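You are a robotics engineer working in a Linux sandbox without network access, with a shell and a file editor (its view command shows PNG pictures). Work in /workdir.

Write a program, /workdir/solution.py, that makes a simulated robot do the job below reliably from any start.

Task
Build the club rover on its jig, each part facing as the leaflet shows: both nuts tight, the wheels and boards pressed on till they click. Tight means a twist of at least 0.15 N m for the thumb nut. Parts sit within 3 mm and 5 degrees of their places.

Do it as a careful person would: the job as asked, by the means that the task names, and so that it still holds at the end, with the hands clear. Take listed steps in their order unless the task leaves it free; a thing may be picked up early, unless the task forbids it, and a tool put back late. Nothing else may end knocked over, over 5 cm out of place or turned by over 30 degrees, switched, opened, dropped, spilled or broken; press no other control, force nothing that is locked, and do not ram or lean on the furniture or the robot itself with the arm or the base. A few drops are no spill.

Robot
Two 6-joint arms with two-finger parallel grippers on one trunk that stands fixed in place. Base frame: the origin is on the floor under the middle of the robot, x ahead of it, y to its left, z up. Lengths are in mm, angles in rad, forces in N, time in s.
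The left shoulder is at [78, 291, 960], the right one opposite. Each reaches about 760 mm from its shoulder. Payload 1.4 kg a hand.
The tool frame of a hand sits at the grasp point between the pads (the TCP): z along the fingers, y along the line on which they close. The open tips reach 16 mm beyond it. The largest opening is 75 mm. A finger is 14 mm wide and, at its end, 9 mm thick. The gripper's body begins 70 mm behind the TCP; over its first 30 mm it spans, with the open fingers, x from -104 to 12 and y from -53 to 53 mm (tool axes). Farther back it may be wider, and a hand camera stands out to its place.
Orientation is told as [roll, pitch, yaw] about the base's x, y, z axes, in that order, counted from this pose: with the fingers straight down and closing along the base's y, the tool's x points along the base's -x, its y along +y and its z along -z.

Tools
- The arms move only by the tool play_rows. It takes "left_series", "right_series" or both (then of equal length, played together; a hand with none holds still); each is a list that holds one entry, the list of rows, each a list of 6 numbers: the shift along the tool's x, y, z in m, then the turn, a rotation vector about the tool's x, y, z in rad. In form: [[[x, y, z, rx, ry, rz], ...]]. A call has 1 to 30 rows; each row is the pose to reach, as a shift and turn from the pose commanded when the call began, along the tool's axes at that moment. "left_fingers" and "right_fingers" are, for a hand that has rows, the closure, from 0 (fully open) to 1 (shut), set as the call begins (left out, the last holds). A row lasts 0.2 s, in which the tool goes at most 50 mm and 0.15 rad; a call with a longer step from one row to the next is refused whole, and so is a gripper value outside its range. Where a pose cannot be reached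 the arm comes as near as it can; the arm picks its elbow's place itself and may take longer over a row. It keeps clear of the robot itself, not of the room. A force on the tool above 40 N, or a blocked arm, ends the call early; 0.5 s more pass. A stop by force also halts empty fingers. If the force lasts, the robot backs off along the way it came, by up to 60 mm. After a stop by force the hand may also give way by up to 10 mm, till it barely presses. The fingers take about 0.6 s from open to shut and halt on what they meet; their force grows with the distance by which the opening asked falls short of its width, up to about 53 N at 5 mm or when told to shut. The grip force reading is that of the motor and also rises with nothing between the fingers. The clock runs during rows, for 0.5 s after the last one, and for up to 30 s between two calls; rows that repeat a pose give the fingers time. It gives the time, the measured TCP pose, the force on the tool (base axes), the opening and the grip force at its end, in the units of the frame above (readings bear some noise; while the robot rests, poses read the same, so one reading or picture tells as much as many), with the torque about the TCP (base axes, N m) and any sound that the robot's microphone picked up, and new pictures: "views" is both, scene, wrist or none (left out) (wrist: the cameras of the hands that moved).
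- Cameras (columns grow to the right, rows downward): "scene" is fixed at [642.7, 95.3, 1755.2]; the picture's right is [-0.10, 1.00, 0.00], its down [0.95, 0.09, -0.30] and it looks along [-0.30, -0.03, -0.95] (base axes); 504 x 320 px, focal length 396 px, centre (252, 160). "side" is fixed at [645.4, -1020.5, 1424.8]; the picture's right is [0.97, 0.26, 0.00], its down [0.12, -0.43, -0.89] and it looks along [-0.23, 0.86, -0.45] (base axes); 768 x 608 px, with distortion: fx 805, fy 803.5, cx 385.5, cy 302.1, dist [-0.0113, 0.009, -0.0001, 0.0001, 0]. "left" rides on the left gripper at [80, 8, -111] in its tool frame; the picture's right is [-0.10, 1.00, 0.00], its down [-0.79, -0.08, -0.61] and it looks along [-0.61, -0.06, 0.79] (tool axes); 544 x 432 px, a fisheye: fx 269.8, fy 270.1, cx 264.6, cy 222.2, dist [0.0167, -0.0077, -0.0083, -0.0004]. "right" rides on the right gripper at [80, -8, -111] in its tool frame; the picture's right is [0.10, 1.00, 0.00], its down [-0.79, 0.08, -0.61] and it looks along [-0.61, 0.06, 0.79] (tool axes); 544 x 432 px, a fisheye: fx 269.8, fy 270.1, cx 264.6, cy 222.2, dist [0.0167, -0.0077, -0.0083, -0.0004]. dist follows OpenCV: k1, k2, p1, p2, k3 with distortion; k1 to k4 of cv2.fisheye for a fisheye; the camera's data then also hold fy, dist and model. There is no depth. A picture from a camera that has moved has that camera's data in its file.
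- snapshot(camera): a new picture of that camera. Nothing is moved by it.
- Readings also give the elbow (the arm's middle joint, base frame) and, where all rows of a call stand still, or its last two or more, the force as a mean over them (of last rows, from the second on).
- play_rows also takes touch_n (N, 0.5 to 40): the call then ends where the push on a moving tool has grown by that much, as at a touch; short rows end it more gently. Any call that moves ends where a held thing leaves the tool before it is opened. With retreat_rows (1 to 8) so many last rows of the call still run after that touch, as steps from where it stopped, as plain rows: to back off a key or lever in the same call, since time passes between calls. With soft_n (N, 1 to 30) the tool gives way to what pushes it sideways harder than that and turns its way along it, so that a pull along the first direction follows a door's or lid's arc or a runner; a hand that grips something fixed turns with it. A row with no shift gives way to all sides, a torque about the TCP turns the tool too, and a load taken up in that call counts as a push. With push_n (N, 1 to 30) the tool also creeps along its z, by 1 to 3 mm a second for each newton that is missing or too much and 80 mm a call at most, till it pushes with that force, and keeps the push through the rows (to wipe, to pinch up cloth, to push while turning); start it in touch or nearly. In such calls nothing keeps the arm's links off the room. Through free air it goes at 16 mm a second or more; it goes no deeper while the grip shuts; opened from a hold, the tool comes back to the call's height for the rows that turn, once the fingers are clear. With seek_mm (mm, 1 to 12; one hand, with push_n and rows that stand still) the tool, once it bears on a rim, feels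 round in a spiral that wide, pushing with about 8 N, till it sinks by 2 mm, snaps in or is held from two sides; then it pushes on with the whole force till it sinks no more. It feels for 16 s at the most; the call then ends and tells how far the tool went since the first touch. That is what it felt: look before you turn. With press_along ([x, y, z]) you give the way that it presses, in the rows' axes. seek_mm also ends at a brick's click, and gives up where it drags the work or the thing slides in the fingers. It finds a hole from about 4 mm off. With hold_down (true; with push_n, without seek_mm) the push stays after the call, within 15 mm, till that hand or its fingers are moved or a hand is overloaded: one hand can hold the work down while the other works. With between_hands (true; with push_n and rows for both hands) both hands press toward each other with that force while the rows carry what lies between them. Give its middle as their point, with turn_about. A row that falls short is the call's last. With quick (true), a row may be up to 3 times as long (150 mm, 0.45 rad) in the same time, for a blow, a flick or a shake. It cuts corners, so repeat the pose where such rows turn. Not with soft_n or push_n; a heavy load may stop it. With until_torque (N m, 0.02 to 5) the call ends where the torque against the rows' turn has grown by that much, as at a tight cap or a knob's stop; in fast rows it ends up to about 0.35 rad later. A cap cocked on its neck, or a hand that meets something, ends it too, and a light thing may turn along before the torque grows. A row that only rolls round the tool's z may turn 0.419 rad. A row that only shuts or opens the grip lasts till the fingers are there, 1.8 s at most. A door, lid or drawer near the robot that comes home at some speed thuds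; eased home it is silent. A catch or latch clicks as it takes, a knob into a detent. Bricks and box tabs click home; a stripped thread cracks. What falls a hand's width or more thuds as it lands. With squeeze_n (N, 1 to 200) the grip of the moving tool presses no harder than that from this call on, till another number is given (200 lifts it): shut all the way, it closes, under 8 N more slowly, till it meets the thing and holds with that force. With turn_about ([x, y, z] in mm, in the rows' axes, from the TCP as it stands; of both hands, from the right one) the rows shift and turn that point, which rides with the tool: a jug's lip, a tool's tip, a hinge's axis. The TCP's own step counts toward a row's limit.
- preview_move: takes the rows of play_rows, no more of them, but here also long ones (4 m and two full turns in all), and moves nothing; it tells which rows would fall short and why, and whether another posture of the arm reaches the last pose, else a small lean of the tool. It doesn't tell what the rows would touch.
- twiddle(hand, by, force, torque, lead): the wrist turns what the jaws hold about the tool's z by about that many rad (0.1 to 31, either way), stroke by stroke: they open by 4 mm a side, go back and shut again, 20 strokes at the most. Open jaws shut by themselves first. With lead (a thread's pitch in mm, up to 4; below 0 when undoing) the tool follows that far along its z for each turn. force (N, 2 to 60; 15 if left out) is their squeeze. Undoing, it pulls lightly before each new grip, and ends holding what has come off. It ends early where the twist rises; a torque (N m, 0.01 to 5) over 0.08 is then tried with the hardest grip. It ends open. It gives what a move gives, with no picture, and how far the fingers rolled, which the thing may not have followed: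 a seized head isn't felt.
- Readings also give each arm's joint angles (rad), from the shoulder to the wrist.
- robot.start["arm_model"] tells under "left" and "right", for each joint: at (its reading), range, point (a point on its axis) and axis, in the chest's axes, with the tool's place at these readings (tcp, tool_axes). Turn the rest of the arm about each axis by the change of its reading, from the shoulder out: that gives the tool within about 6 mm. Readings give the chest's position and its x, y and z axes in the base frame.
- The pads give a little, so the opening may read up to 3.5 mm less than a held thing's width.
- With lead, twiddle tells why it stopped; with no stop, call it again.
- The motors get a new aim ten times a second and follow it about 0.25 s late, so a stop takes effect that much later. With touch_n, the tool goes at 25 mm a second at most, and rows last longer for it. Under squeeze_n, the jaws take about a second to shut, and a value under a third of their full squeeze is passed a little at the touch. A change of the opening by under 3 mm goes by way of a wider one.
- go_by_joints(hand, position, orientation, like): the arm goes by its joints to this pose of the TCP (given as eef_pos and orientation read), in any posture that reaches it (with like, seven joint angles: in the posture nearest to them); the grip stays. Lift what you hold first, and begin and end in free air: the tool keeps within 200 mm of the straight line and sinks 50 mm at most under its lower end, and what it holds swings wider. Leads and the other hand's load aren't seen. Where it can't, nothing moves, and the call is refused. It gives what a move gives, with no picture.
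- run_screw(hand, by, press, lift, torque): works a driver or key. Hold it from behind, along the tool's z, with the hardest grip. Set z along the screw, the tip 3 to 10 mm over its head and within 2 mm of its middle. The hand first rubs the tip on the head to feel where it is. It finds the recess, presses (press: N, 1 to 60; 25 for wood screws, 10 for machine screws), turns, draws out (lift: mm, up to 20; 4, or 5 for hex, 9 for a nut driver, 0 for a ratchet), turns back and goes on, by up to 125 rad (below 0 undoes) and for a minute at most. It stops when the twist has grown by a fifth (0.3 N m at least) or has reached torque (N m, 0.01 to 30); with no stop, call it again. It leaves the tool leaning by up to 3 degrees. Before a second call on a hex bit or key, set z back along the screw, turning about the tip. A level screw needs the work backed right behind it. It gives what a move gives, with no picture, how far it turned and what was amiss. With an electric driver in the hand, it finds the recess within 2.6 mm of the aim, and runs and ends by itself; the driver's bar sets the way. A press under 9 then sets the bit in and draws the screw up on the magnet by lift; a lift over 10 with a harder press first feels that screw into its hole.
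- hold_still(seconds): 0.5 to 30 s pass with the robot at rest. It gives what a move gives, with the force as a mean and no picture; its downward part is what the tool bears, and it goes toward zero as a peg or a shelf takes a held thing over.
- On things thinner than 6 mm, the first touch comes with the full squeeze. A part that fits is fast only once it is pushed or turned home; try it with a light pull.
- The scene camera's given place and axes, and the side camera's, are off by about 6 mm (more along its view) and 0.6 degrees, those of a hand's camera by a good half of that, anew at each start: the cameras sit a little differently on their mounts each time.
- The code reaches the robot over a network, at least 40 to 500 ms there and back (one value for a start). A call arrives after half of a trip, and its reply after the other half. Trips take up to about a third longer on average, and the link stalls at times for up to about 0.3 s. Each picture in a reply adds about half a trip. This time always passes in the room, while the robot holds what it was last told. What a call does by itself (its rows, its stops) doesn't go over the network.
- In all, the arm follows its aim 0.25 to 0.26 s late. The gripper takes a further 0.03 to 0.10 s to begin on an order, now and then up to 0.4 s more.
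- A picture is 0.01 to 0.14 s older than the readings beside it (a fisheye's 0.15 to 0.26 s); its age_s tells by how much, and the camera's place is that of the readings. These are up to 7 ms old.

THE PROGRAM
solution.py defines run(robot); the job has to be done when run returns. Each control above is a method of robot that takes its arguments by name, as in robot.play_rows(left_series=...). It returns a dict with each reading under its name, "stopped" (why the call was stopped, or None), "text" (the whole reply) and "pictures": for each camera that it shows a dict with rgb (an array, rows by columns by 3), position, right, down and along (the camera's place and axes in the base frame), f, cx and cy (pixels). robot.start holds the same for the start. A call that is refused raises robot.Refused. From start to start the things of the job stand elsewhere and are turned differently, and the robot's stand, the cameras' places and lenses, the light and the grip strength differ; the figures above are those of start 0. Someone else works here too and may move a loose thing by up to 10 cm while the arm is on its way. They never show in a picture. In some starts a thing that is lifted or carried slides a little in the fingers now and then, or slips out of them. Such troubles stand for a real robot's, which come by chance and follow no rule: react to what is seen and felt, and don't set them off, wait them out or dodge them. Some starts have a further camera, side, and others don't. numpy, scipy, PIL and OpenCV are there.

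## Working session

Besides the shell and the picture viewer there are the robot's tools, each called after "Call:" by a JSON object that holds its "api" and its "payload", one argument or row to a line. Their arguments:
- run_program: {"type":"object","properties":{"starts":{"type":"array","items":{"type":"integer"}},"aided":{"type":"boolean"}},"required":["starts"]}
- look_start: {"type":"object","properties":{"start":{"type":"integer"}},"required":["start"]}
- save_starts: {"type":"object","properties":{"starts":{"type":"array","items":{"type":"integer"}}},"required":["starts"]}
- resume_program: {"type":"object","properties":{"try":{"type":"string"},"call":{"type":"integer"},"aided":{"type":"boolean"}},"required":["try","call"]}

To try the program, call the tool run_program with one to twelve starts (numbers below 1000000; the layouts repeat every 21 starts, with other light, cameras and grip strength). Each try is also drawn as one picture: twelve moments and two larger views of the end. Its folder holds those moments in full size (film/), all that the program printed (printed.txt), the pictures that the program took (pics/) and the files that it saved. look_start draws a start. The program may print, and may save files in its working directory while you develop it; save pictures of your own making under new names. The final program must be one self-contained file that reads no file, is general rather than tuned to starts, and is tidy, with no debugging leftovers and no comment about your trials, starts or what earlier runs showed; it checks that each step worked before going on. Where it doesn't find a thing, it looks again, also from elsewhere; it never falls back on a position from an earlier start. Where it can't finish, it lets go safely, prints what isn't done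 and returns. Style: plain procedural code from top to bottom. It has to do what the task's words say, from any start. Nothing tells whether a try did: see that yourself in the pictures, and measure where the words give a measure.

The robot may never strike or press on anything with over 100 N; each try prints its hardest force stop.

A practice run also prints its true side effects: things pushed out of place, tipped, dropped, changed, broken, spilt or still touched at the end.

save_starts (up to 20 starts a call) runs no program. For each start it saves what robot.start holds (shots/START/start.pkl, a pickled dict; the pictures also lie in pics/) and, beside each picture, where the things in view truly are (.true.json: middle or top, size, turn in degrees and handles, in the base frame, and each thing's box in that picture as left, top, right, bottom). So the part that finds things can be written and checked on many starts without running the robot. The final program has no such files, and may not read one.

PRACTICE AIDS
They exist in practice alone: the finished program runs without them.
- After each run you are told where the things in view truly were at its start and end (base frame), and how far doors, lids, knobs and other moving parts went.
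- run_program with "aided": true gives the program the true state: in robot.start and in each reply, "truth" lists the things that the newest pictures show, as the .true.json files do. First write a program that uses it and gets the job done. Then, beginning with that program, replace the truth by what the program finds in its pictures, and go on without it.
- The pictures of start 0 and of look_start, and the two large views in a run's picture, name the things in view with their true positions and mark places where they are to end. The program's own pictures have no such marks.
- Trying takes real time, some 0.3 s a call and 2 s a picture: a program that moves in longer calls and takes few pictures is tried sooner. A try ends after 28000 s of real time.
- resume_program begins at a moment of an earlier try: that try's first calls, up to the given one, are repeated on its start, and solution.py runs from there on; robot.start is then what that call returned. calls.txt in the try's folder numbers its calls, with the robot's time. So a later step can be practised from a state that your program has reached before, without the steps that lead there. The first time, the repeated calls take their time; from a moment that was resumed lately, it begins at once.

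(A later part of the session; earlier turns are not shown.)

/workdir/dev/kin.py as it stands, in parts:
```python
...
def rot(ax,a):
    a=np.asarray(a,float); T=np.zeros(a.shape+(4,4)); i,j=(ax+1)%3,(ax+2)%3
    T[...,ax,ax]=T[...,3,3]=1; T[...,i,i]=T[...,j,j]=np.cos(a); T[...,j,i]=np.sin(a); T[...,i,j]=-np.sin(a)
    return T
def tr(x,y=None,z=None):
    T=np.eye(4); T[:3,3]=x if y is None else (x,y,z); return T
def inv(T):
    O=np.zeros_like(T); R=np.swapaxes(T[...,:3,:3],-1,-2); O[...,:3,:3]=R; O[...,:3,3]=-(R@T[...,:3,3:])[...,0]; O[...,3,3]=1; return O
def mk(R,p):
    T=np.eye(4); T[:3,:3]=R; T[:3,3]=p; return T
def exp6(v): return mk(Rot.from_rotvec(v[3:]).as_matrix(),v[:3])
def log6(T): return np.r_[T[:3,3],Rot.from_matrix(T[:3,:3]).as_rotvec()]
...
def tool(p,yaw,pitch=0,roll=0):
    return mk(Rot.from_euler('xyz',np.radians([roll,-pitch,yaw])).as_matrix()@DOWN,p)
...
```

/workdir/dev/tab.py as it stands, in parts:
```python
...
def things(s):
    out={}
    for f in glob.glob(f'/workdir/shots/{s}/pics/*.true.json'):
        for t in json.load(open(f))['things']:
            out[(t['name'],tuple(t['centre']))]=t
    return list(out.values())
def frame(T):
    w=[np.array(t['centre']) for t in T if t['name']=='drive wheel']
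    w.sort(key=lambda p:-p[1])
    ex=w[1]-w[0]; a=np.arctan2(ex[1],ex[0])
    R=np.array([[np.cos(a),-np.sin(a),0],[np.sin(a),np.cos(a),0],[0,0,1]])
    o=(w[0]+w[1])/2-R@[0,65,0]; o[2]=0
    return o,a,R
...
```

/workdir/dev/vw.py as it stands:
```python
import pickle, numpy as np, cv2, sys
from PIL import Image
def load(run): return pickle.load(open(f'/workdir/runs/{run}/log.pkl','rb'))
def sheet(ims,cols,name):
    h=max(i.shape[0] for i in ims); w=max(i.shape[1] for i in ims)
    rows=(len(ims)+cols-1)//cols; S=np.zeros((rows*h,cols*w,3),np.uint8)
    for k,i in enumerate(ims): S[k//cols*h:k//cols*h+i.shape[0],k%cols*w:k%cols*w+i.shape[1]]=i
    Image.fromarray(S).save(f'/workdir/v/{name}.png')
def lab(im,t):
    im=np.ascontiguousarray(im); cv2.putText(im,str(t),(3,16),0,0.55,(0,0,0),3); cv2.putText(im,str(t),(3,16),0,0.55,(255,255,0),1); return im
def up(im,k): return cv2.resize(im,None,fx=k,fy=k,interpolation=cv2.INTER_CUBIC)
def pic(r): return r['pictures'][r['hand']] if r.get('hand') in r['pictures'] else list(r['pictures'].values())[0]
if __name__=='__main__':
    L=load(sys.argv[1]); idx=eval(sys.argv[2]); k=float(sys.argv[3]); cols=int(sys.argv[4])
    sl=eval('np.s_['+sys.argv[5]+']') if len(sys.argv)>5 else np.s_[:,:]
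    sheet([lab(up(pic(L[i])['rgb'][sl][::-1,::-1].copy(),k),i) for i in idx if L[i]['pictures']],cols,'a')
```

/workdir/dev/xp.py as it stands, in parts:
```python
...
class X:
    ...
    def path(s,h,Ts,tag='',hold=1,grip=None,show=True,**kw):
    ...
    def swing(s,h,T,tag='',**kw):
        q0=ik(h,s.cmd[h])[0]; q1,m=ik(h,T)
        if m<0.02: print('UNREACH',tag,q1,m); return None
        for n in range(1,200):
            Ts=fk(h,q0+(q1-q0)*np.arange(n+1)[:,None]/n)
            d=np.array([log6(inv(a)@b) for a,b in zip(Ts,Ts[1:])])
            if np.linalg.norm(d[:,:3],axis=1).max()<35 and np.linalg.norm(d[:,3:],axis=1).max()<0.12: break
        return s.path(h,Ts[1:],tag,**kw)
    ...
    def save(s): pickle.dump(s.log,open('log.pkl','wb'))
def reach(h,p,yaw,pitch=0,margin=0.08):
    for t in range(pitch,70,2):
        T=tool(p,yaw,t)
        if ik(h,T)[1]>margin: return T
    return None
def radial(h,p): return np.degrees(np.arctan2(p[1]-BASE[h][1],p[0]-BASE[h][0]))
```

View /workdir/v/a.png

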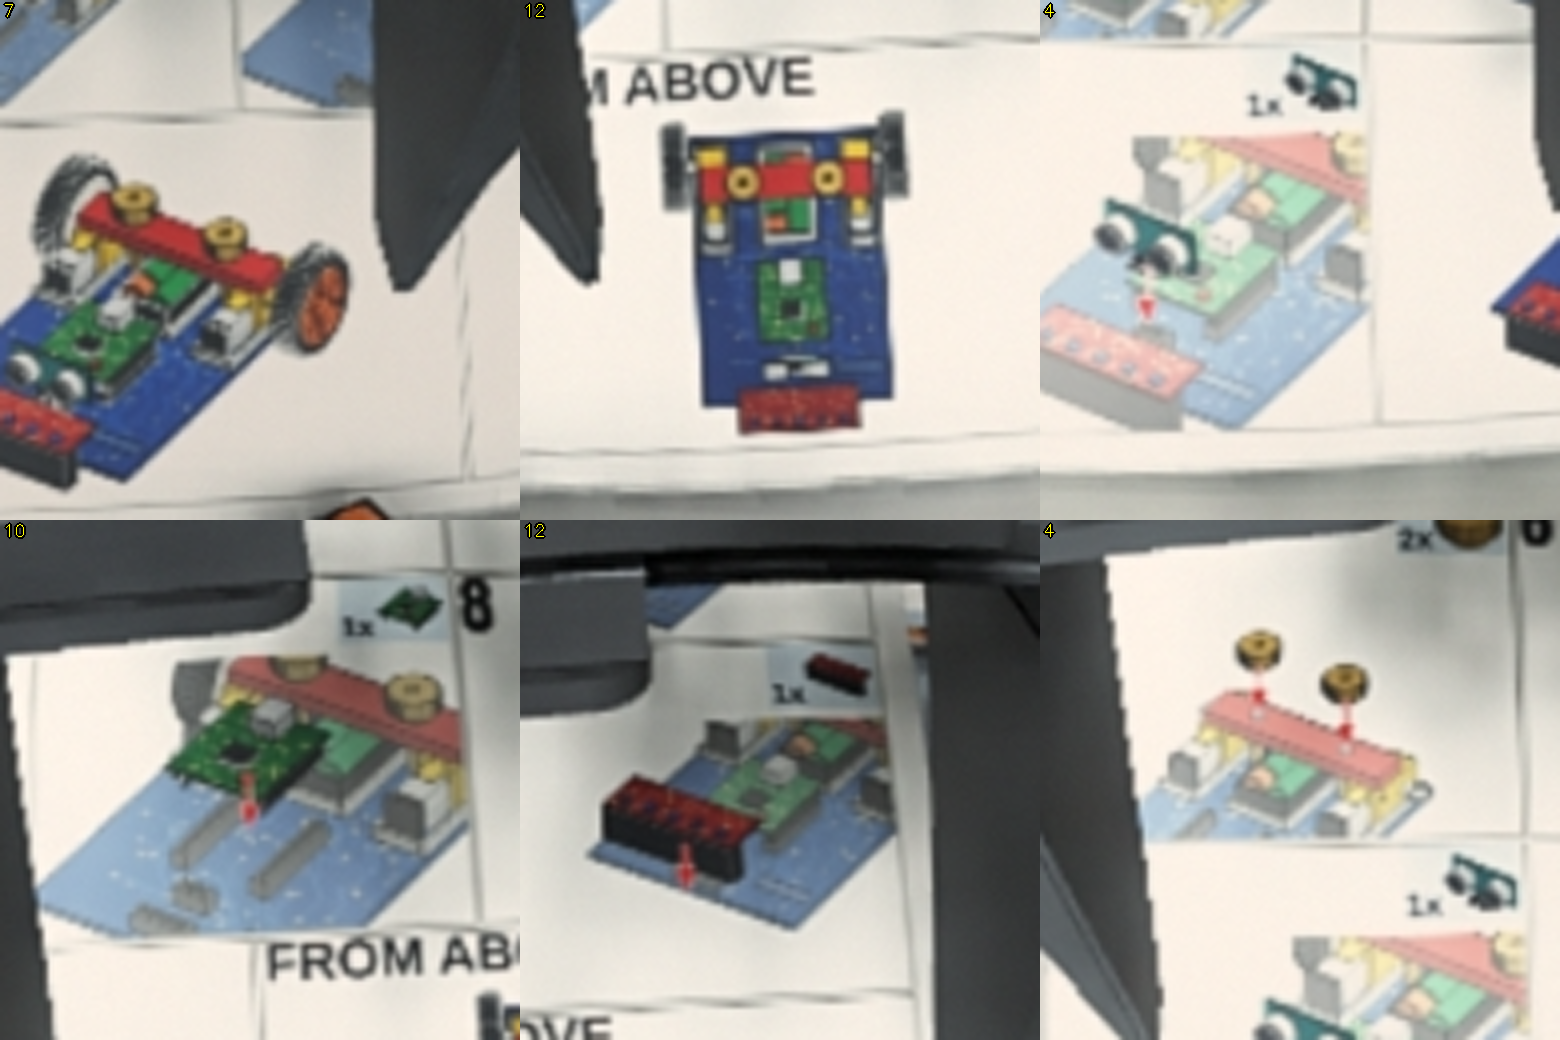

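View /workdir/v/b.png

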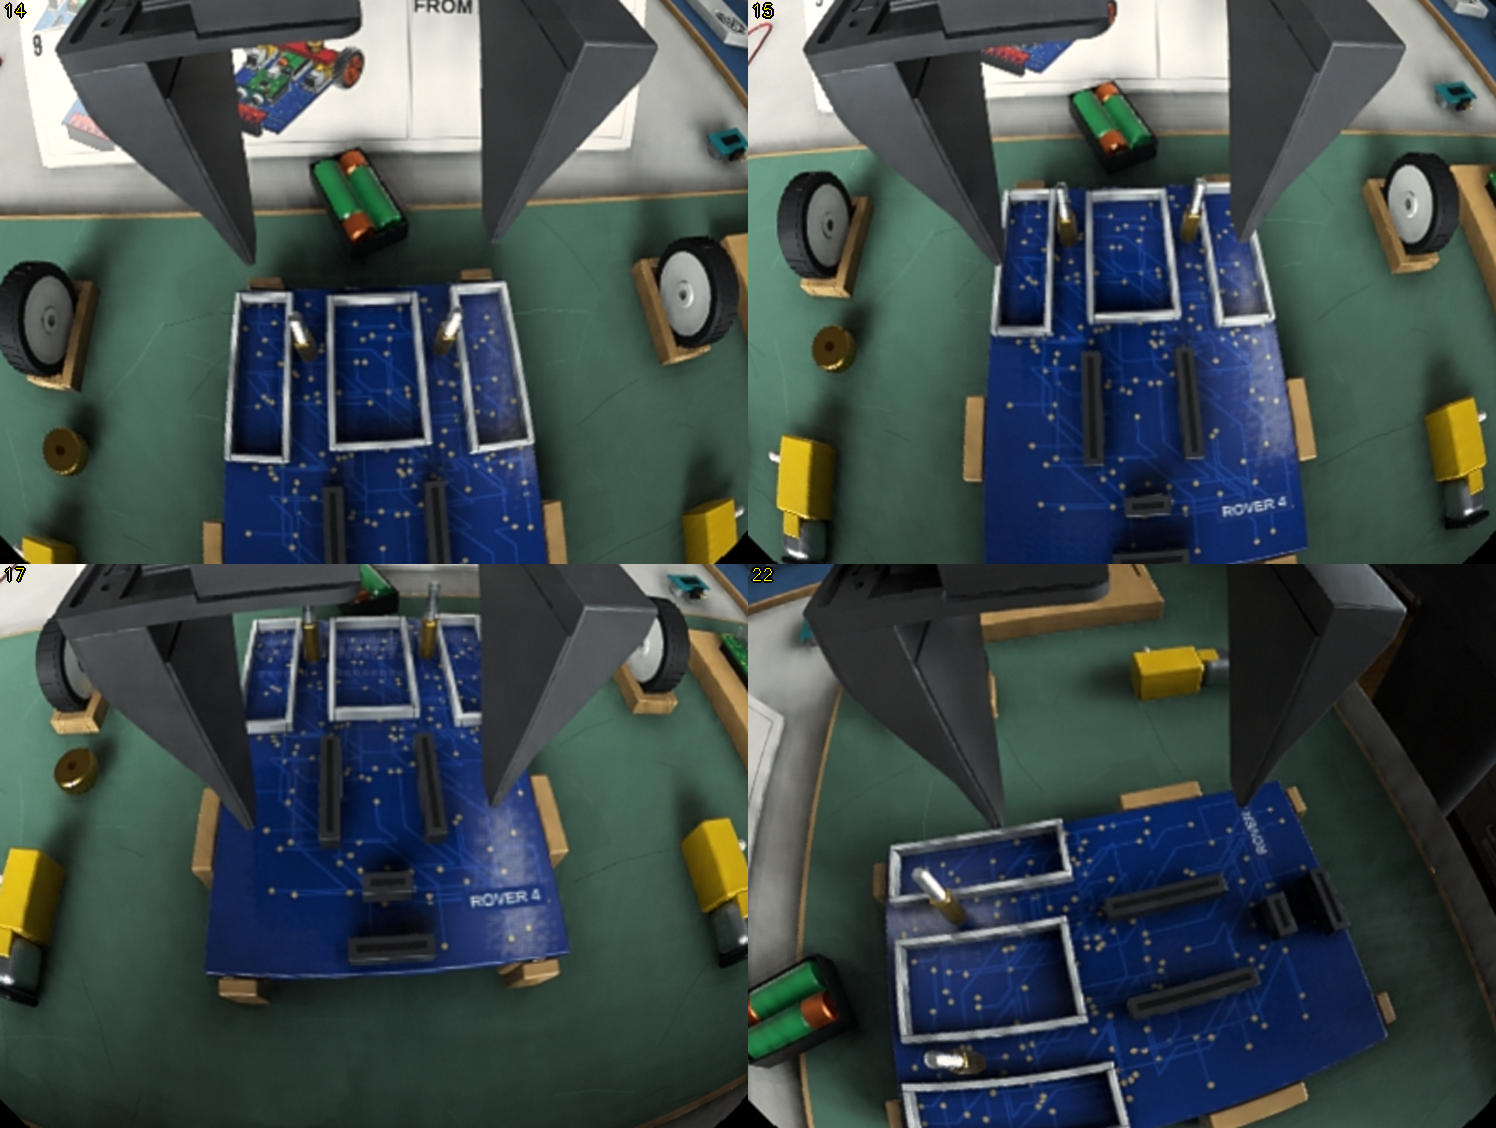

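```bash
cd /workdir; python3 - <<'E'
import sys; sys.path.insert(0,'dev')
from vw import *
L=load('005_start19')
print([(i,r['tag']) for i,r in enumerate(L) if r['pictures'] and i>29])
def c(i,x,y,r=100,k=1.55): return lab(up(pic(L[i])['rgb'][::-1,::-1][y-r:y+r,x-r:x+r].copy(),k),i)
sheet([c(i,275,300) for i in range(30,58) if L[i]['pictures']],5,'a')
E
cat > solution.py <<'E'
import sys; sys.path.insert(0,'/workdir/dev')
from xp import *
def run(robot):
    x=X(robot)
    for h,s in(('left',1),('right',-1)):
        x.swing(h,tool([250,s*480,1000],s*40,0),'park',show=False)
    T={t['name']:t for t in robot.start['truth']}
    for h,names in(('right',['line sensor','sonar module','controller board']),('left',['battery holder'])):
      for name in names:
        if name not in T: continue
        c=np.array(T[name]['centre'][:2])
        if reach(h,[*c,890],radial(h,c),5) is None: continue
        x.swing(h,reach(h,[*c,890],radial(h,c),5),'up',show=False)
        for dy,pit in [(-105,0),(-50,25),(0,-15),(0,30),(50,10),(105,0)]:
            yaw=radial(h,c)+dy; d=np.array([np.cos(np.radians(yaw)),np.sin(np.radians(yaw))])
            P=reach(h,[*(c+(20+max(pit,0))*d),810],yaw,pit)
            if P is not None and (P[0,3]<560): x.swing(h,P,name,views='wrist',hold=2,show=False)
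        x.swing(h,reach(h,[*c,890],radial(h,c),5),'up',show=False)
      s=1 if h=='left' else -1
      x.swing(h,tool([250,s*480,1000],s*40,0),'park',show=False)
    x.save()
E
```

```text
[(31, 'motor'), (32, 'motor'), (33, 'motor'), (34, 'motor'), (35, 'motor'), (38, 'clamp'), (39, 'clamp'), (40, 'clamp'), (41, 'clamp'), (42, 'clamp'), (45, 'wheel'), (46, 'wheel'), (47, 'wheel'), (48, 'wheel'), (49, 'wheel'), (52, 'nut'), (53, 'nut'), (54, 'nut'), (55, 'nut'), (56, 'nut'), (59, 'motorR'), (60, 'motorR'), (61, 'motorR'), (62, 'motorR'), (63, 'motorR'), (65, 'wheelR'), (66, 'wheelR'), (67, 'wheelR'), (68, 'wheelR'), (69, 'wheelR')]
```

View /workdir/v/a.png

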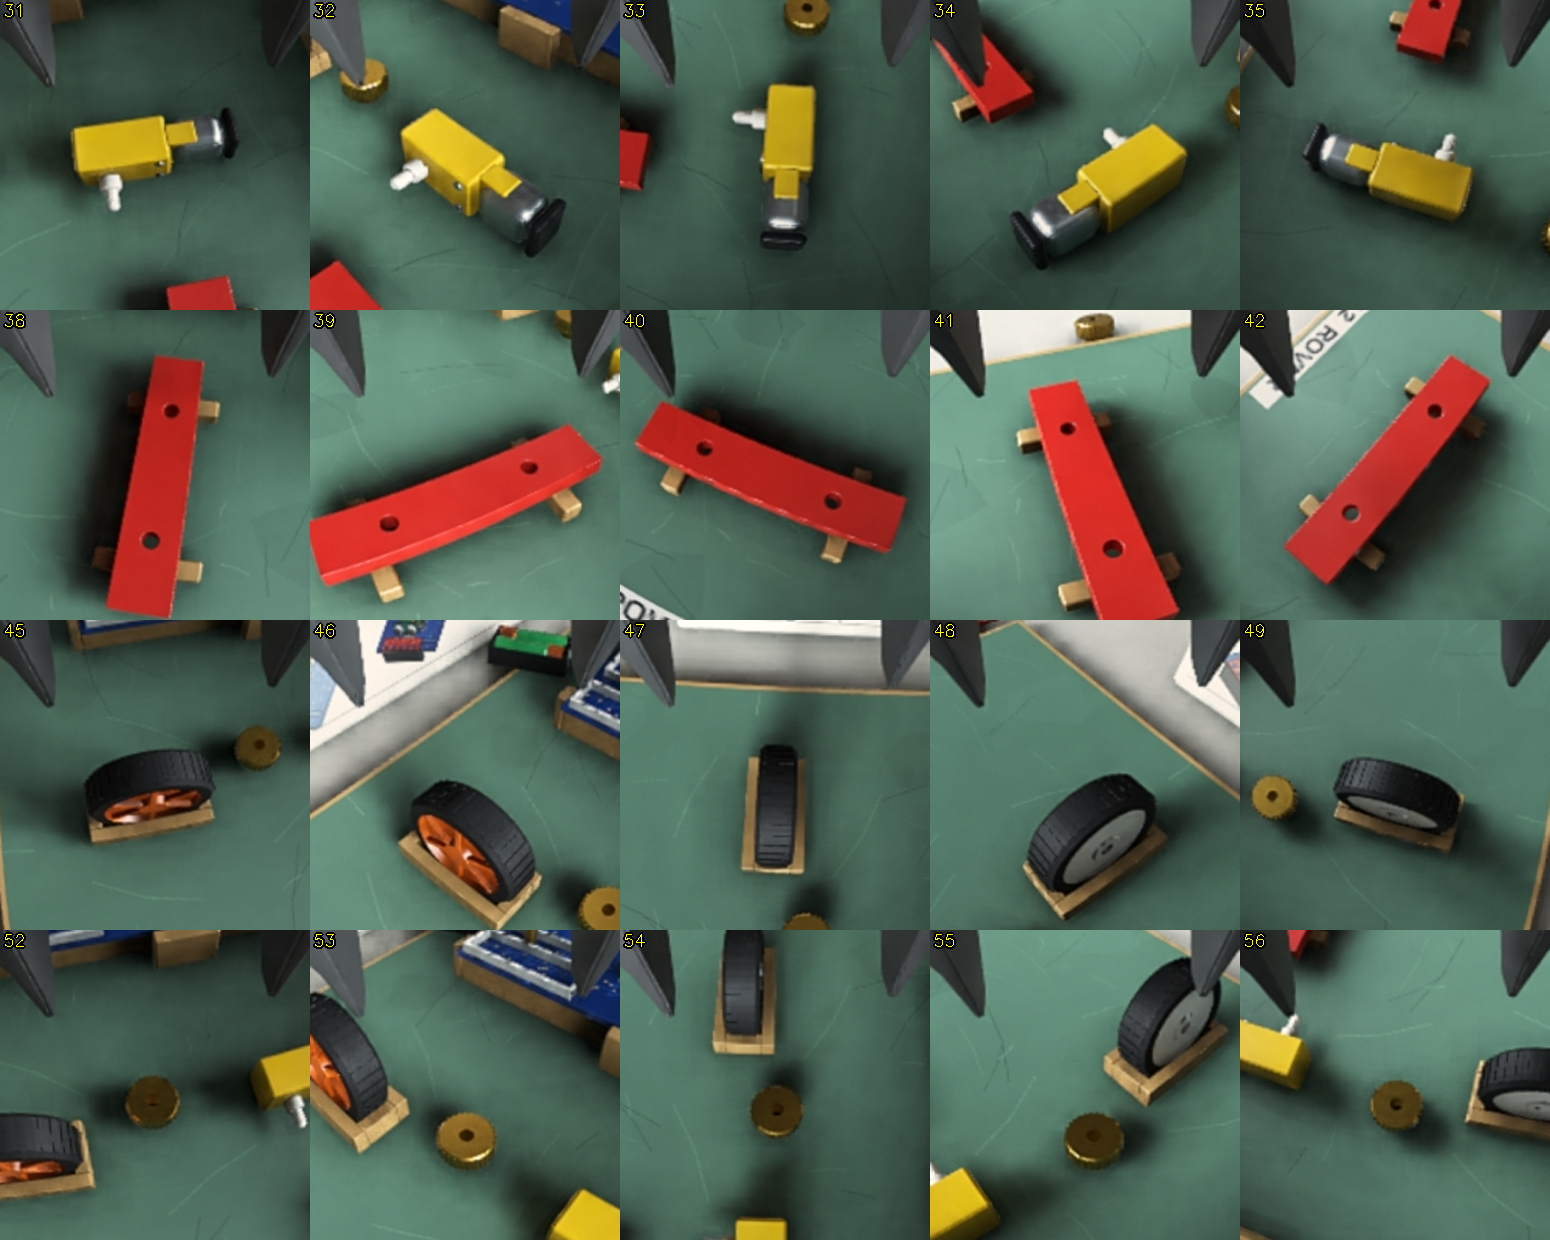

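Call:
{"api": "run_program", "payload": {
  "starts": [2,8],
  "aided": true
}}

```text
start 2: the program ran to its end; ended at 83 s after 27 calls; force stops 0; side effects: none; picture: runs/006_start2/film.png
truly, at the start (base frame, mm): battery holder middle [597.0, 331.0, 760.0], turned 14.0 degrees; gear motor middle [451.0, 136.0, 761.0], turned 84.0 degrees; gear motor middle [450.0, -177.0, 761.0], turned 96.0 degrees; motor clamp middle [446.0, 240.0, 762.0], turned -90.0 degrees; thumb nut middle [367.0, 11.0, 757.0], turned 96.0 degrees; thumb nut middle [525.0, 365.0, 747.0], turned -70.0 degrees; drive wheel middle [590.0, 140.0, 778.0], turned 180.0 degrees; drive wheel middle [590.0, -180.0, 778.0], turned 0.0 degrees; controller board middle [363.0, -268.0, 762.0], turned -73.0 degrees; line sensor middle [425.0, -361.0, 762.0], turned -46.0 degrees; sonar module middle [559.0, -425.0, 747.0], turned -5.0 degrees; rover chassis middle [525.0, -20.0, 787.0], turned -90.0 degrees; green work board middle [516.0, -20.0, 757.0], turned -90.0 degrees; yellow banana plug middle [620.0, 424.0, 746.0], turned -95.0 degrees; yellow banana plug middle [620.0, 464.0, 746.0], turned 91.0 degrees; red banana plug middle [620.0, 400.0, 746.0], turned 117.0 degrees
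truly, at the end (base frame, mm): battery holder middle [597.0, 331.0, 760.0], turned 14.0 degrees; gear motor middle [451.0, 136.0, 761.0], turned 84.0 degrees; gear motor middle [450.0, -177.0, 761.0], turned 96.0 degrees; motor clamp middle [446.0, 240.0, 762.0], turned -90.0 degrees; thumb nut middle [367.0, 11.0, 757.0], turned 96.0 degrees; thumb nut middle [525.0, 365.0, 747.0], turned -70.0 degrees; drive wheel middle [590.0, 140.0, 778.0], turned 180.0 degrees; drive wheel middle [590.0, -180.0, 778.0], turned 0.0 degrees; controller board middle [363.0, -268.0, 762.0], turned -73.0 degrees; line sensor middle [425.0, -361.0, 762.0], turned -46.0 degrees; sonar module middle [559.0, -425.0, 747.0], turned -5.0 degrees; knurled nut middle [619.0, -445.0, 757.0], turned 180.0 degrees; black banana plug middle [620.0, 488.0, 746.0], turned 112.0 degrees; yellow banana plug middle [620.0, 464.0, 746.0], turned 91.0 degrees

start 8: the program ran to its end; ended at 69 s after 24 calls; force stops 0; side effects: none; picture: runs/006_start8/film.png
truly, at the start (base frame, mm): battery holder middle [580.0, 316.0, 760.0], turned 104.0 degrees; gear motor middle [451.0, 136.0, 761.0], turned 82.0 degrees; gear motor middle [450.0, -177.0, 761.0], turned 98.0 degrees; motor clamp middle [446.0, 240.0, 762.0], turned -90.0 degrees; thumb nut middle [569.0, 190.0, 757.0], turned 106.0 degrees; thumb nut middle [351.0, -31.0, 749.0], turned 53.0 degrees; drive wheel middle [590.0, 140.0, 778.0], turned 180.0 degrees; drive wheel middle [590.0, -180.0, 778.0], turned 0.0 degrees; controller board middle [475.0, -347.0, 766.0], turned -1.0 degrees; line sensor middle [333.0, -285.0, 754.0], turned -103.0 degrees; sonar module middle [689.0, -141.0, 748.0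], turned 93.0 degrees; knurled nut middle [619.0, -445.0, 757.0], turned 180.0 degrees; yellow banana plug middle [620.0, 464.0, 746.0], turned 91.0 degrees; black banana plug middle [620.0, 488.0, 746.0], turned 112.0 degrees; yellow banana plug middle [620.0, 424.0, 746.0], turned -95.0 degrees; red banana plug middle [620.0, 400.0, 746.0], turned 117.0 degrees
truly, at the end (base frame, mm): battery holder middle [580.0, 316.0, 760.0], turned 104.0 degrees; gear motor middle [451.0, 136.0, 761.0], turned 82.0 degrees; gear motor middle [450.0, -177.0, 761.0], turned 98.0 degrees; motor clamp middle [446.0, 240.0, 762.0], turned -90.0 degrees; thumb nut middle [569.0, 190.0, 757.0], turned 106.0 degrees; thumb nut middle [351.0, -31.0, 749.0], turned 53.0 degrees; drive wheel middle [590.0, 140.0, 778.0], turned 180.0 degrees; drive wheel middle [590.0, -180.0, 778.0], turned 0.0 degrees; controller board middle [475.0, -347.0, 766.0], turned -1.0 degrees; line sensor middle [333.0, -285.0, 754.0], turned -103.0 degrees; sonar module middle [689.0, -141.0, 748.0], turned 93.0 degrees; knurled nut middle [619.0, -445.0, 757.0], turned 180.0 degrees; black banana plug middle [620.0, 488.0, 746.0], turned 112.0 degrees; yellow banana plug middle [620.0, 464.0, 746.0], turned 91.0 degrees
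```

```bash
cd /workdir; python3 - <<'E'
import sys; sys.path.insert(0,'dev')
from vw import *
ims=[]
for run in('006_start2','006_start8'):
    L=load(run)
    for i,r in enumerate(L):
        if i and r['pictures']: ims.append(lab(up(pic(r)['rgb'][::-1,::-1][215:385,190:360].copy(),1.8),f"{run[-1]}:{i}"))
sheet(ims,5,'a')
E
```

```text
(no output)
```

View /workdir/v/a.png

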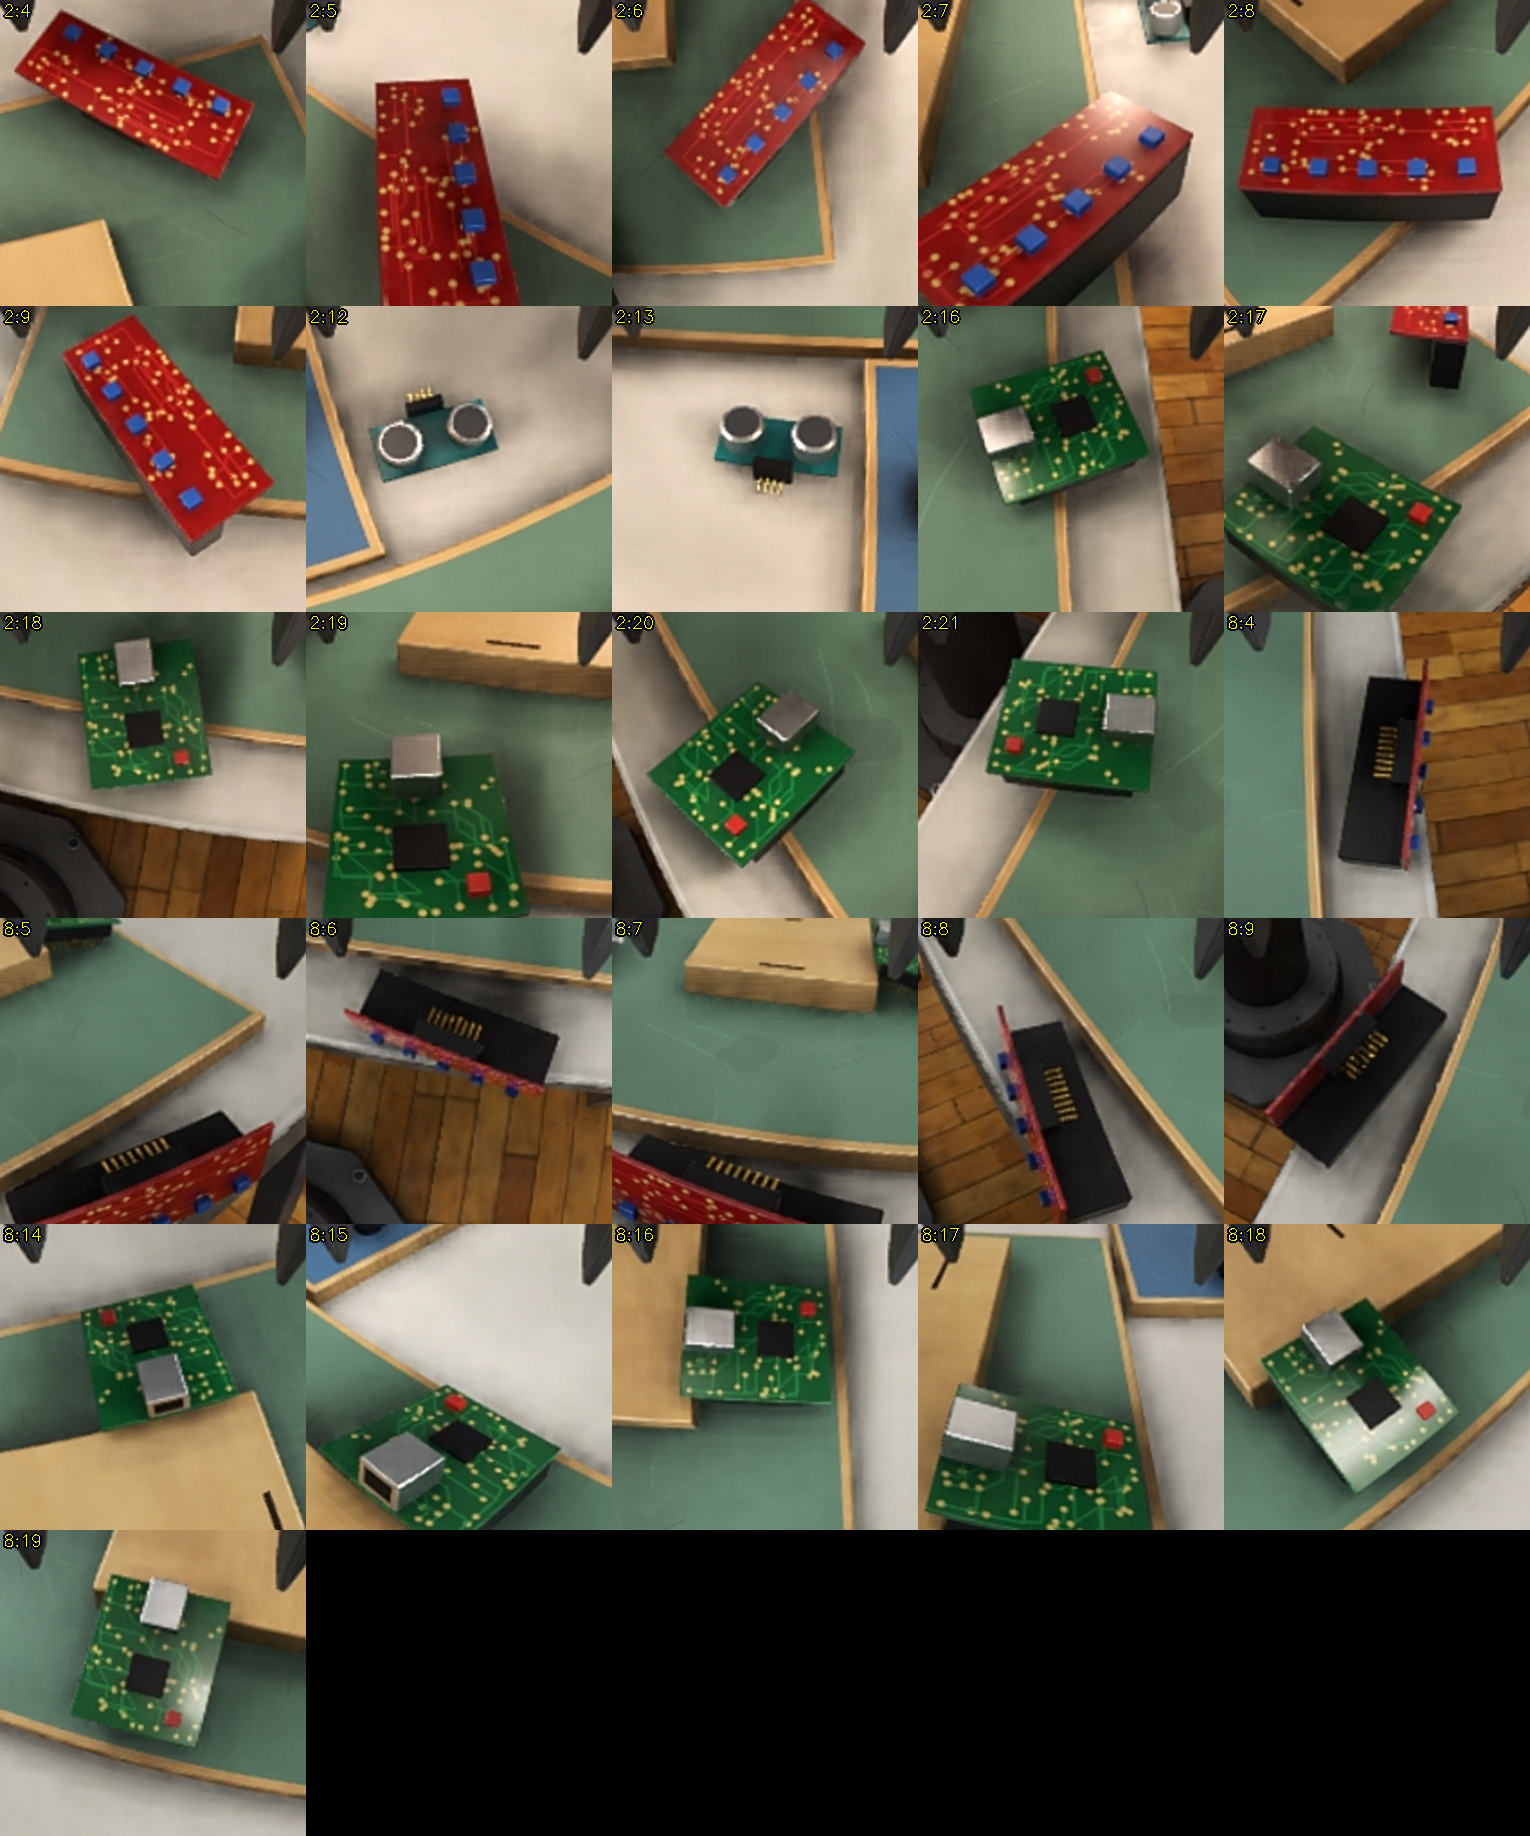

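```bash
cd /workdir
cat > dev/cam.py <<'E'
import numpy as np, cv2
from kin import *
def cam_pose(p):
    R=np.array([p['right'],p['down'],p['along']]).T; u,_,v=np.linalg.svd(R); return mk(u@v,p['position'])
def project(p,P):
    x,y,z=P[...,0],P[...,1],P[...,2]; k=p.get('dist')
    if p.get('model')=='fisheye':
        r=np.hypot(x,y)+1e-9; t=np.arctan2(r,z); t2=np.minimum(t*t,1.9)
        s=t*(1+t2*(k[0]+t2*(k[1]+t2*(k[2]+t2*k[3]))))/r; u,v=x*s,y*s
    else:
        z=np.maximum(z,1); u,v=x/z,y/z
        if k is not None:
            r2=np.minimum(u*u+v*v,1); s=1+r2*(k[0]+r2*(k[1]+r2*k[4]))
            u,v=u*s+2*k[2]*u*v+k[3]*(r2+2*u*u),v*s+k[2]*(r2+2*v*v)+2*k[3]*u*v
    return np.stack([p['f']*u+p['cx']-OFF,p.get('fy',p['f'])*v+p['cy']-OFF],-1)
OFF=0.5
def rays(p,uv):
    u,v=(uv[...,0]-p['cx']+OFF)/p['f'],(uv[...,1]-p['cy']+OFF)/p.get('fy',p['f']); k=p.get('dist')
    r=np.hypot(u,v)+1e-9
    if p.get('model')=='fisheye':
        t=r.copy()
        for _ in range(6):
            t2=np.minimum(t*t,1.9); t=r/(1+t2*(k[0]+t2*(k[1]+t2*(k[2]+t2*k[3]))))
    else:
        t=np.arctan(r if k is None else r/(1+r*r*(k[0]+r*r*k[1])))
    return np.stack([u/r*np.sin(t),v/r*np.sin(t),np.cos(t)],-1)
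def app(T,P): return P@T[:3,:3].T+T[:3,3]
def ortho(p,C,x0,x1,y0,y1,z,res):
    X,Y=np.meshgrid(np.arange(x0,x1,res),np.arange(y1,y0,-res))
    uv=project(p,app(inv(C),np.stack([X,Y,0*X+z],-1))).astype(np.float32)
    return cv2.remap(p['rgb'],uv[...,0],uv[...,1],cv2.INTER_CUBIC)
def onplane(p,C,uv,z):
    d=rays(p,uv)@C[:3,:3].T; return C[:3,3]+d*((z-C[2,3])/d[...,2])[...,None]
def board(s):
    from tab import things,frame
    o,a,R=frame(things(s%21)); a=np.round(a/(np.pi/4))*np.pi/4
    return tr(np.round(o))@rot(2,a)
E
cat > dev/ba.py <<'E'
import sys; sys.path.insert(0,'/workdir/dev')
from cam import *; from vw import *
from scipy.optimize import least_squares
from scipy.spatial import cKDTree
L=load('005_start19'); B=board(19); ZP=775.
idx=[15,14,16,17,18,19,20,21,22,23,24,25,26,27,28,13,29]
def pads(p):
    im=p['rgb'].astype(np.float32); g=im[...,0]+im[...,1]-1.2*im[...,2]
    d=cv2.GaussianBlur(g,(0,0),1.0)-cv2.GaussianBlur(g,(0,0),2.2)
    blue=cv2.medianBlur(p['rgb'],9).astype(float); ok=(blue[...,2]>1.35*blue[...,0]+5)&(blue[...,2]>blue[...,1]*1.2)
    m=(d==cv2.dilate(d,np.ones((5,5))))&(d>9)&ok&(im[...,0]>im[...,2]*0.85); m[:3]=m[-3:]=0; m[:,:3]=m[:,-3:]=0
    out=[]
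    for y,x in zip(*np.nonzero(m)):
        H=np.array([[d[y,x+1]+d[y,x-1]-2*d[y,x],(d[y+1,x+1]+d[y-1,x-1]-d[y+1,x-1]-d[y-1,x+1])/4],[0,d[y+1,x]+d[y-1,x]-2*d[y,x]]]);H[1,0]=H[0,1]
        e=np.linalg.eigvalsh(H)
        if e[1]>0.4*e[0]: continue
        out.append([x,y]-np.linalg.solve(H,[(d[y,x+1]-d[y,x-1])/2,(d[y+1,x]-d[y-1,x])/2]))
    return np.array(out)
def match(p,C,uv,M):
    P=onplane(p,C,uv,ZP)[:,:2]; best=(0,); tree=cKDTree(M)
    for a in np.radians(np.arange(-6,6.1,1)):
      for sc in (.92,.96,1,1.04,1.08):
        Q=sc*P@np.array([[np.cos(a),np.sin(a)],[-np.sin(a),np.cos(a)]])
        D=(M[None]-Q[:,None]).reshape(-1,2); H,ex,ey=np.histogram2d(*D.T,bins=60,range=[[-30,30]]*2)
        H=cv2.boxFilter(H,-1,(2,2),normalize=False); i,j=np.unravel_index(H.argmax(),H.shape)
        if H.max()>best[0]: best=(H.max(),Q+[ex[i],ey[j]])
    d,j=tree.query(best[1]); ok=d<2
    M3=np.c_[M,np.full(len(M),ZP)]
    for th in (4,3,2,1.5,1.2):
        r=least_squares(lambda v:(project(p,app(inv(C@exp6(v)),M3[j[ok]]))-uv[ok]).ravel(),np.zeros(6),loss='soft_l1',f_scale=.5,x_scale=[1,1,1,.01,.01,.01]); C=C@exp6(r.x)
        d,j=cKDTree(project(p,app(inv(C),M3))).query(uv); ok=d<th
    return C,j,ok,np.sqrt(np.mean(d[ok]**2))
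if __name__=='__main__':
    P=[pic(L[i]) for i in idx]; C0=[inv(B)@cam_pose(p) for p in P]; U=[pads(p) for p in P]
    M=onplane(P[0],C0[0],U[0],ZP)[:,:2]; Cs=list(C0)
    for rnd in range(3):
        obs=[]
        for k in range(len(P)):
            Cs[k],j,ok,e=match(P[k],Cs[k],U[k],M); obs.append((j[ok],U[k][ok]))
            if rnd==2: print(idx[k],len(U[k]),ok.sum(),round(e,2))
            if rnd==1 and k<8:
                N=onplane(P[k],Cs[k],U[k][~ok],ZP)[:,:2]; M=np.r_[M,N[cKDTree(M).query(N)[0]>2.5]]
        cnt=np.bincount(np.concatenate([o[0] for o in obs]),minlength=len(M)); n=len(P)
        def f(v):
            M3=np.c_[M+v[6*n:].reshape(-1,2),np.full(len(M),ZP)]
            return np.concatenate([(project(P[k],app(inv(Cs[k]@exp6(v[6*k:6*k+6]*[1,1,1,.01,.01,.01])),M3[j]))-u).ravel() for k,(j,u) in enumerate(obs)]+[v[6*n:]*0.003])
        r=least_squares(f,np.zeros(6*n+M.size),loss='soft_l1',f_scale=.3,max_nfev=25); v=r.x
        Cs=[Cs[k]@exp6(v[6*k:6*k+6]*[1,1,1,.01,.01,.01]) for k in range(n)]; M=(M+v[6*n:].reshape(-1,2))[cnt>=4]
        print('rms',np.sqrt(np.mean(r.fun[:-2*len(cnt)]**2)),len(M))
    pickle.dump((idx,Cs,M),open('/workdir/dev/ba.pkl','wb'))
    O=np.median([ortho(p,C,-80,80,-100,100,ZP,.16) for p,C in zip(P,Cs)],0).astype(np.uint8)
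    sheet([O],1,'a')
    for k in range(n): print(idx[k],(Cs[k][:3,3]-C0[k][:3,3]).round(1),np.degrees(log6(inv(C0[k])@Cs[k])[3:]).round(2))
E
time python3 dev/ba.py
```

```text
rms 0.08455618058305651 77
rms 0.10059341848962759 103
15 81 77 0.14
14 81 74 0.11
16 68 64 0.1
17 45 38 0.18
18 63 53 0.11
19 49 42 0.16
20 101 87 0.1
21 78 68 0.12
22 107 91 0.11
23 79 66 0.13
24 76 71 0.14
25 99 80 0.1
26 99 89 0.08
27 106 93 0.1
28 79 70 0.18
13 46 37 0.17
29 28 21 0.14
rms 0.08843896842318404 103
15 [-5.7 -6.  28.6] [ 0.34 -0.57 -0.35]
14 [-0.7  0.8 29.1] [ 0.17 -0.62 -0.06]
16 [ -7.8 -10.9  24.5] [ 0.37 -0.65 -0.44]
17 [ -8.8 -15.4  22.9] [ 0.41 -0.66 -0.38]
18 [ -9.5 -17.3  23. ] [ 0.49 -1.66 -1.13]
19 [-5.1 -9.5 30.2] [-0.08 -0.33 -0.14]
20 [-6.4 -1.2 26.8] [-0.31 -0.7  -0.71]
21 [-5.8  3.6 24.2] [-0.66 -0.36 -0.13]
22 [-9.8 -6.6 22.4] [-0.56 -0.51 -0.27]
23 [-17.4  -6.   19.7] [-0.96 -1.17 -1.03]
24 [-3.3 -7.3 29.4] [ 0.18 -0.88 -0.28]
25 [-1.9  2.  31.3] [ 0.78 -0.77 -0.12]
26 [-4.2  8.2 31.1] [ 1.15 -0.11  0.42]
27 [-9.4 -1.1 28.8] [ 1.23 -0.06  0.22]
28 [ 2.4 -2.9 23.5] [ 1.02 -0.46 -0.68]
13 [-1.2 -0.7 36.8] [ 0.44 -0.61 -0.22]
29 [ -5.2 -10.3  37.4] [ 0.36 -0.86 -0.36]
real	1m12.135s
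user	1m16.927s
sys	0m1.890s
```

View /workdir/v/a.png

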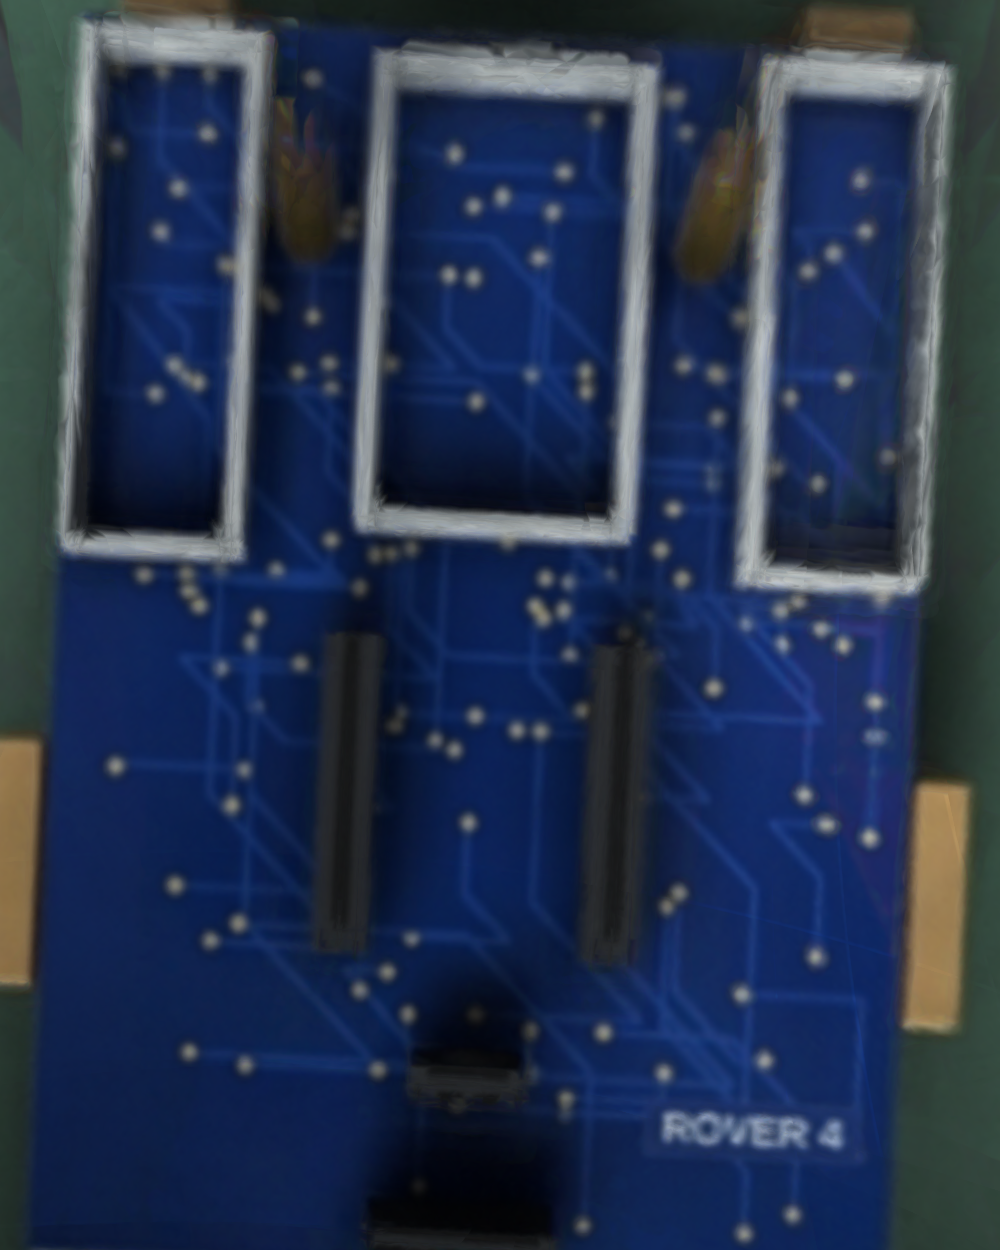

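```bash
cd /workdir; cat > dev/ba2.py <<'E'
import sys; sys.path.insert(0,'/workdir/dev')
from cam import *; from vw import *
L=load('005_start19'); B=board(19)
idx,Cs,M=pickle.load(open('/workdir/dev/ba.pkl','rb'))
def w(px): return np.array([-80+px[0]*.16,100-px[1]*.16,0])
s=120/137.3; a=np.radians(2.45); R=rot(2,a)
c=(w((62,560))+w((918,597)))/2; top=w((515,33))
def g(p): return s*app(R,p-[0,0,775])
off=np.array([-g(c)[0],85-g(top)[1],775])
C2=[mk(R[:3,:3]@C[:3,:3],g(C[:3,3])+off) for C in Cs]; M2=g(np.c_[M,np.full(len(M),775)])+off
pickle.dump((idx,C2,M2),open('/workdir/dev/ba2.pkl','wb'))
P=[pic(L[i]) for i in idx]; C0=[inv(B)@cam_pose(p) for p in P]
for k in range(len(P)): print(idx[k],(C2[k][:3,3]-C0[k][:3,3]).round(1),np.degrees(log6(inv(C0[k])@C2[k])[3:]).round(2))
def grid(O,x0,y1,res,step=10):
    O=O.copy()
    for x in range(int(np.ceil(x0/step))*step,int(x0+O.shape[1]*res),step):
        for y in range(int(y1//step)*step,int(y1-O.shape[0]*res),-step): cv2.circle(O,(int(round((x-x0)/res)),int(round((y1-y)/res))),1 if (x%50 or y%50) else 3,(255,0,255),-1)
    return O
if __name__=='__main__':
    sheet([grid(np.median([ortho(p,C,-75,75,-100,100,z,.2) for p,C in zip(P,C2)],0).astype(np.uint8),-75,100,.2) for z in(775,782)],2,'a')
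E
python3 dev/ba2.py
```

```text
15 [0.3 3.3 2.3] [ 0.34  0.91 -2.3 ]
14 [2.2 3.3 2.4] [ 0.17  0.88 -2.  ]
16 [-0.3  2.9  1.9] [ 0.36  0.83 -2.39]
17 [0.  2.6 1.7] [ 0.4   0.82 -2.33]
18 [-1.   0.5  3.6] [ 0.57  0.59 -2.08]
19 [1.5 3.1 0.6] [-0.14  0.64 -2.39]
20 [ 1.2 -3.4  0.5] [-0.34  0.81 -2.65]
21 [-3.7 -7.1 -1.2] [-0.69  1.16 -2.06]
22 [-3.5 -7.2 -1.1] [-0.59  0.99 -2.2 ]
23 [-1.2 -7.5  2.1] [-0.9   1.09 -1.96]
24 [2.2 2.6 2.1] [ 0.15  0.64 -2.2 ]
25 [-3.2  5.3  4.4] [ 0.76  0.72 -2.07]
26 [-8.2  3.7  4.7] [ 1.18  1.38 -1.53]
27 [-9.8  2.8  4.4] [ 1.25  1.42 -1.73]
28 [-7.6  5.   5. ] [ 1.12  1.79 -1.64]
13 [2.6 4.4 2.8] [ 0.44  0.88 -2.17]
29 [1.5 2.5 3. ] [ 0.36  0.65 -2.29]
```

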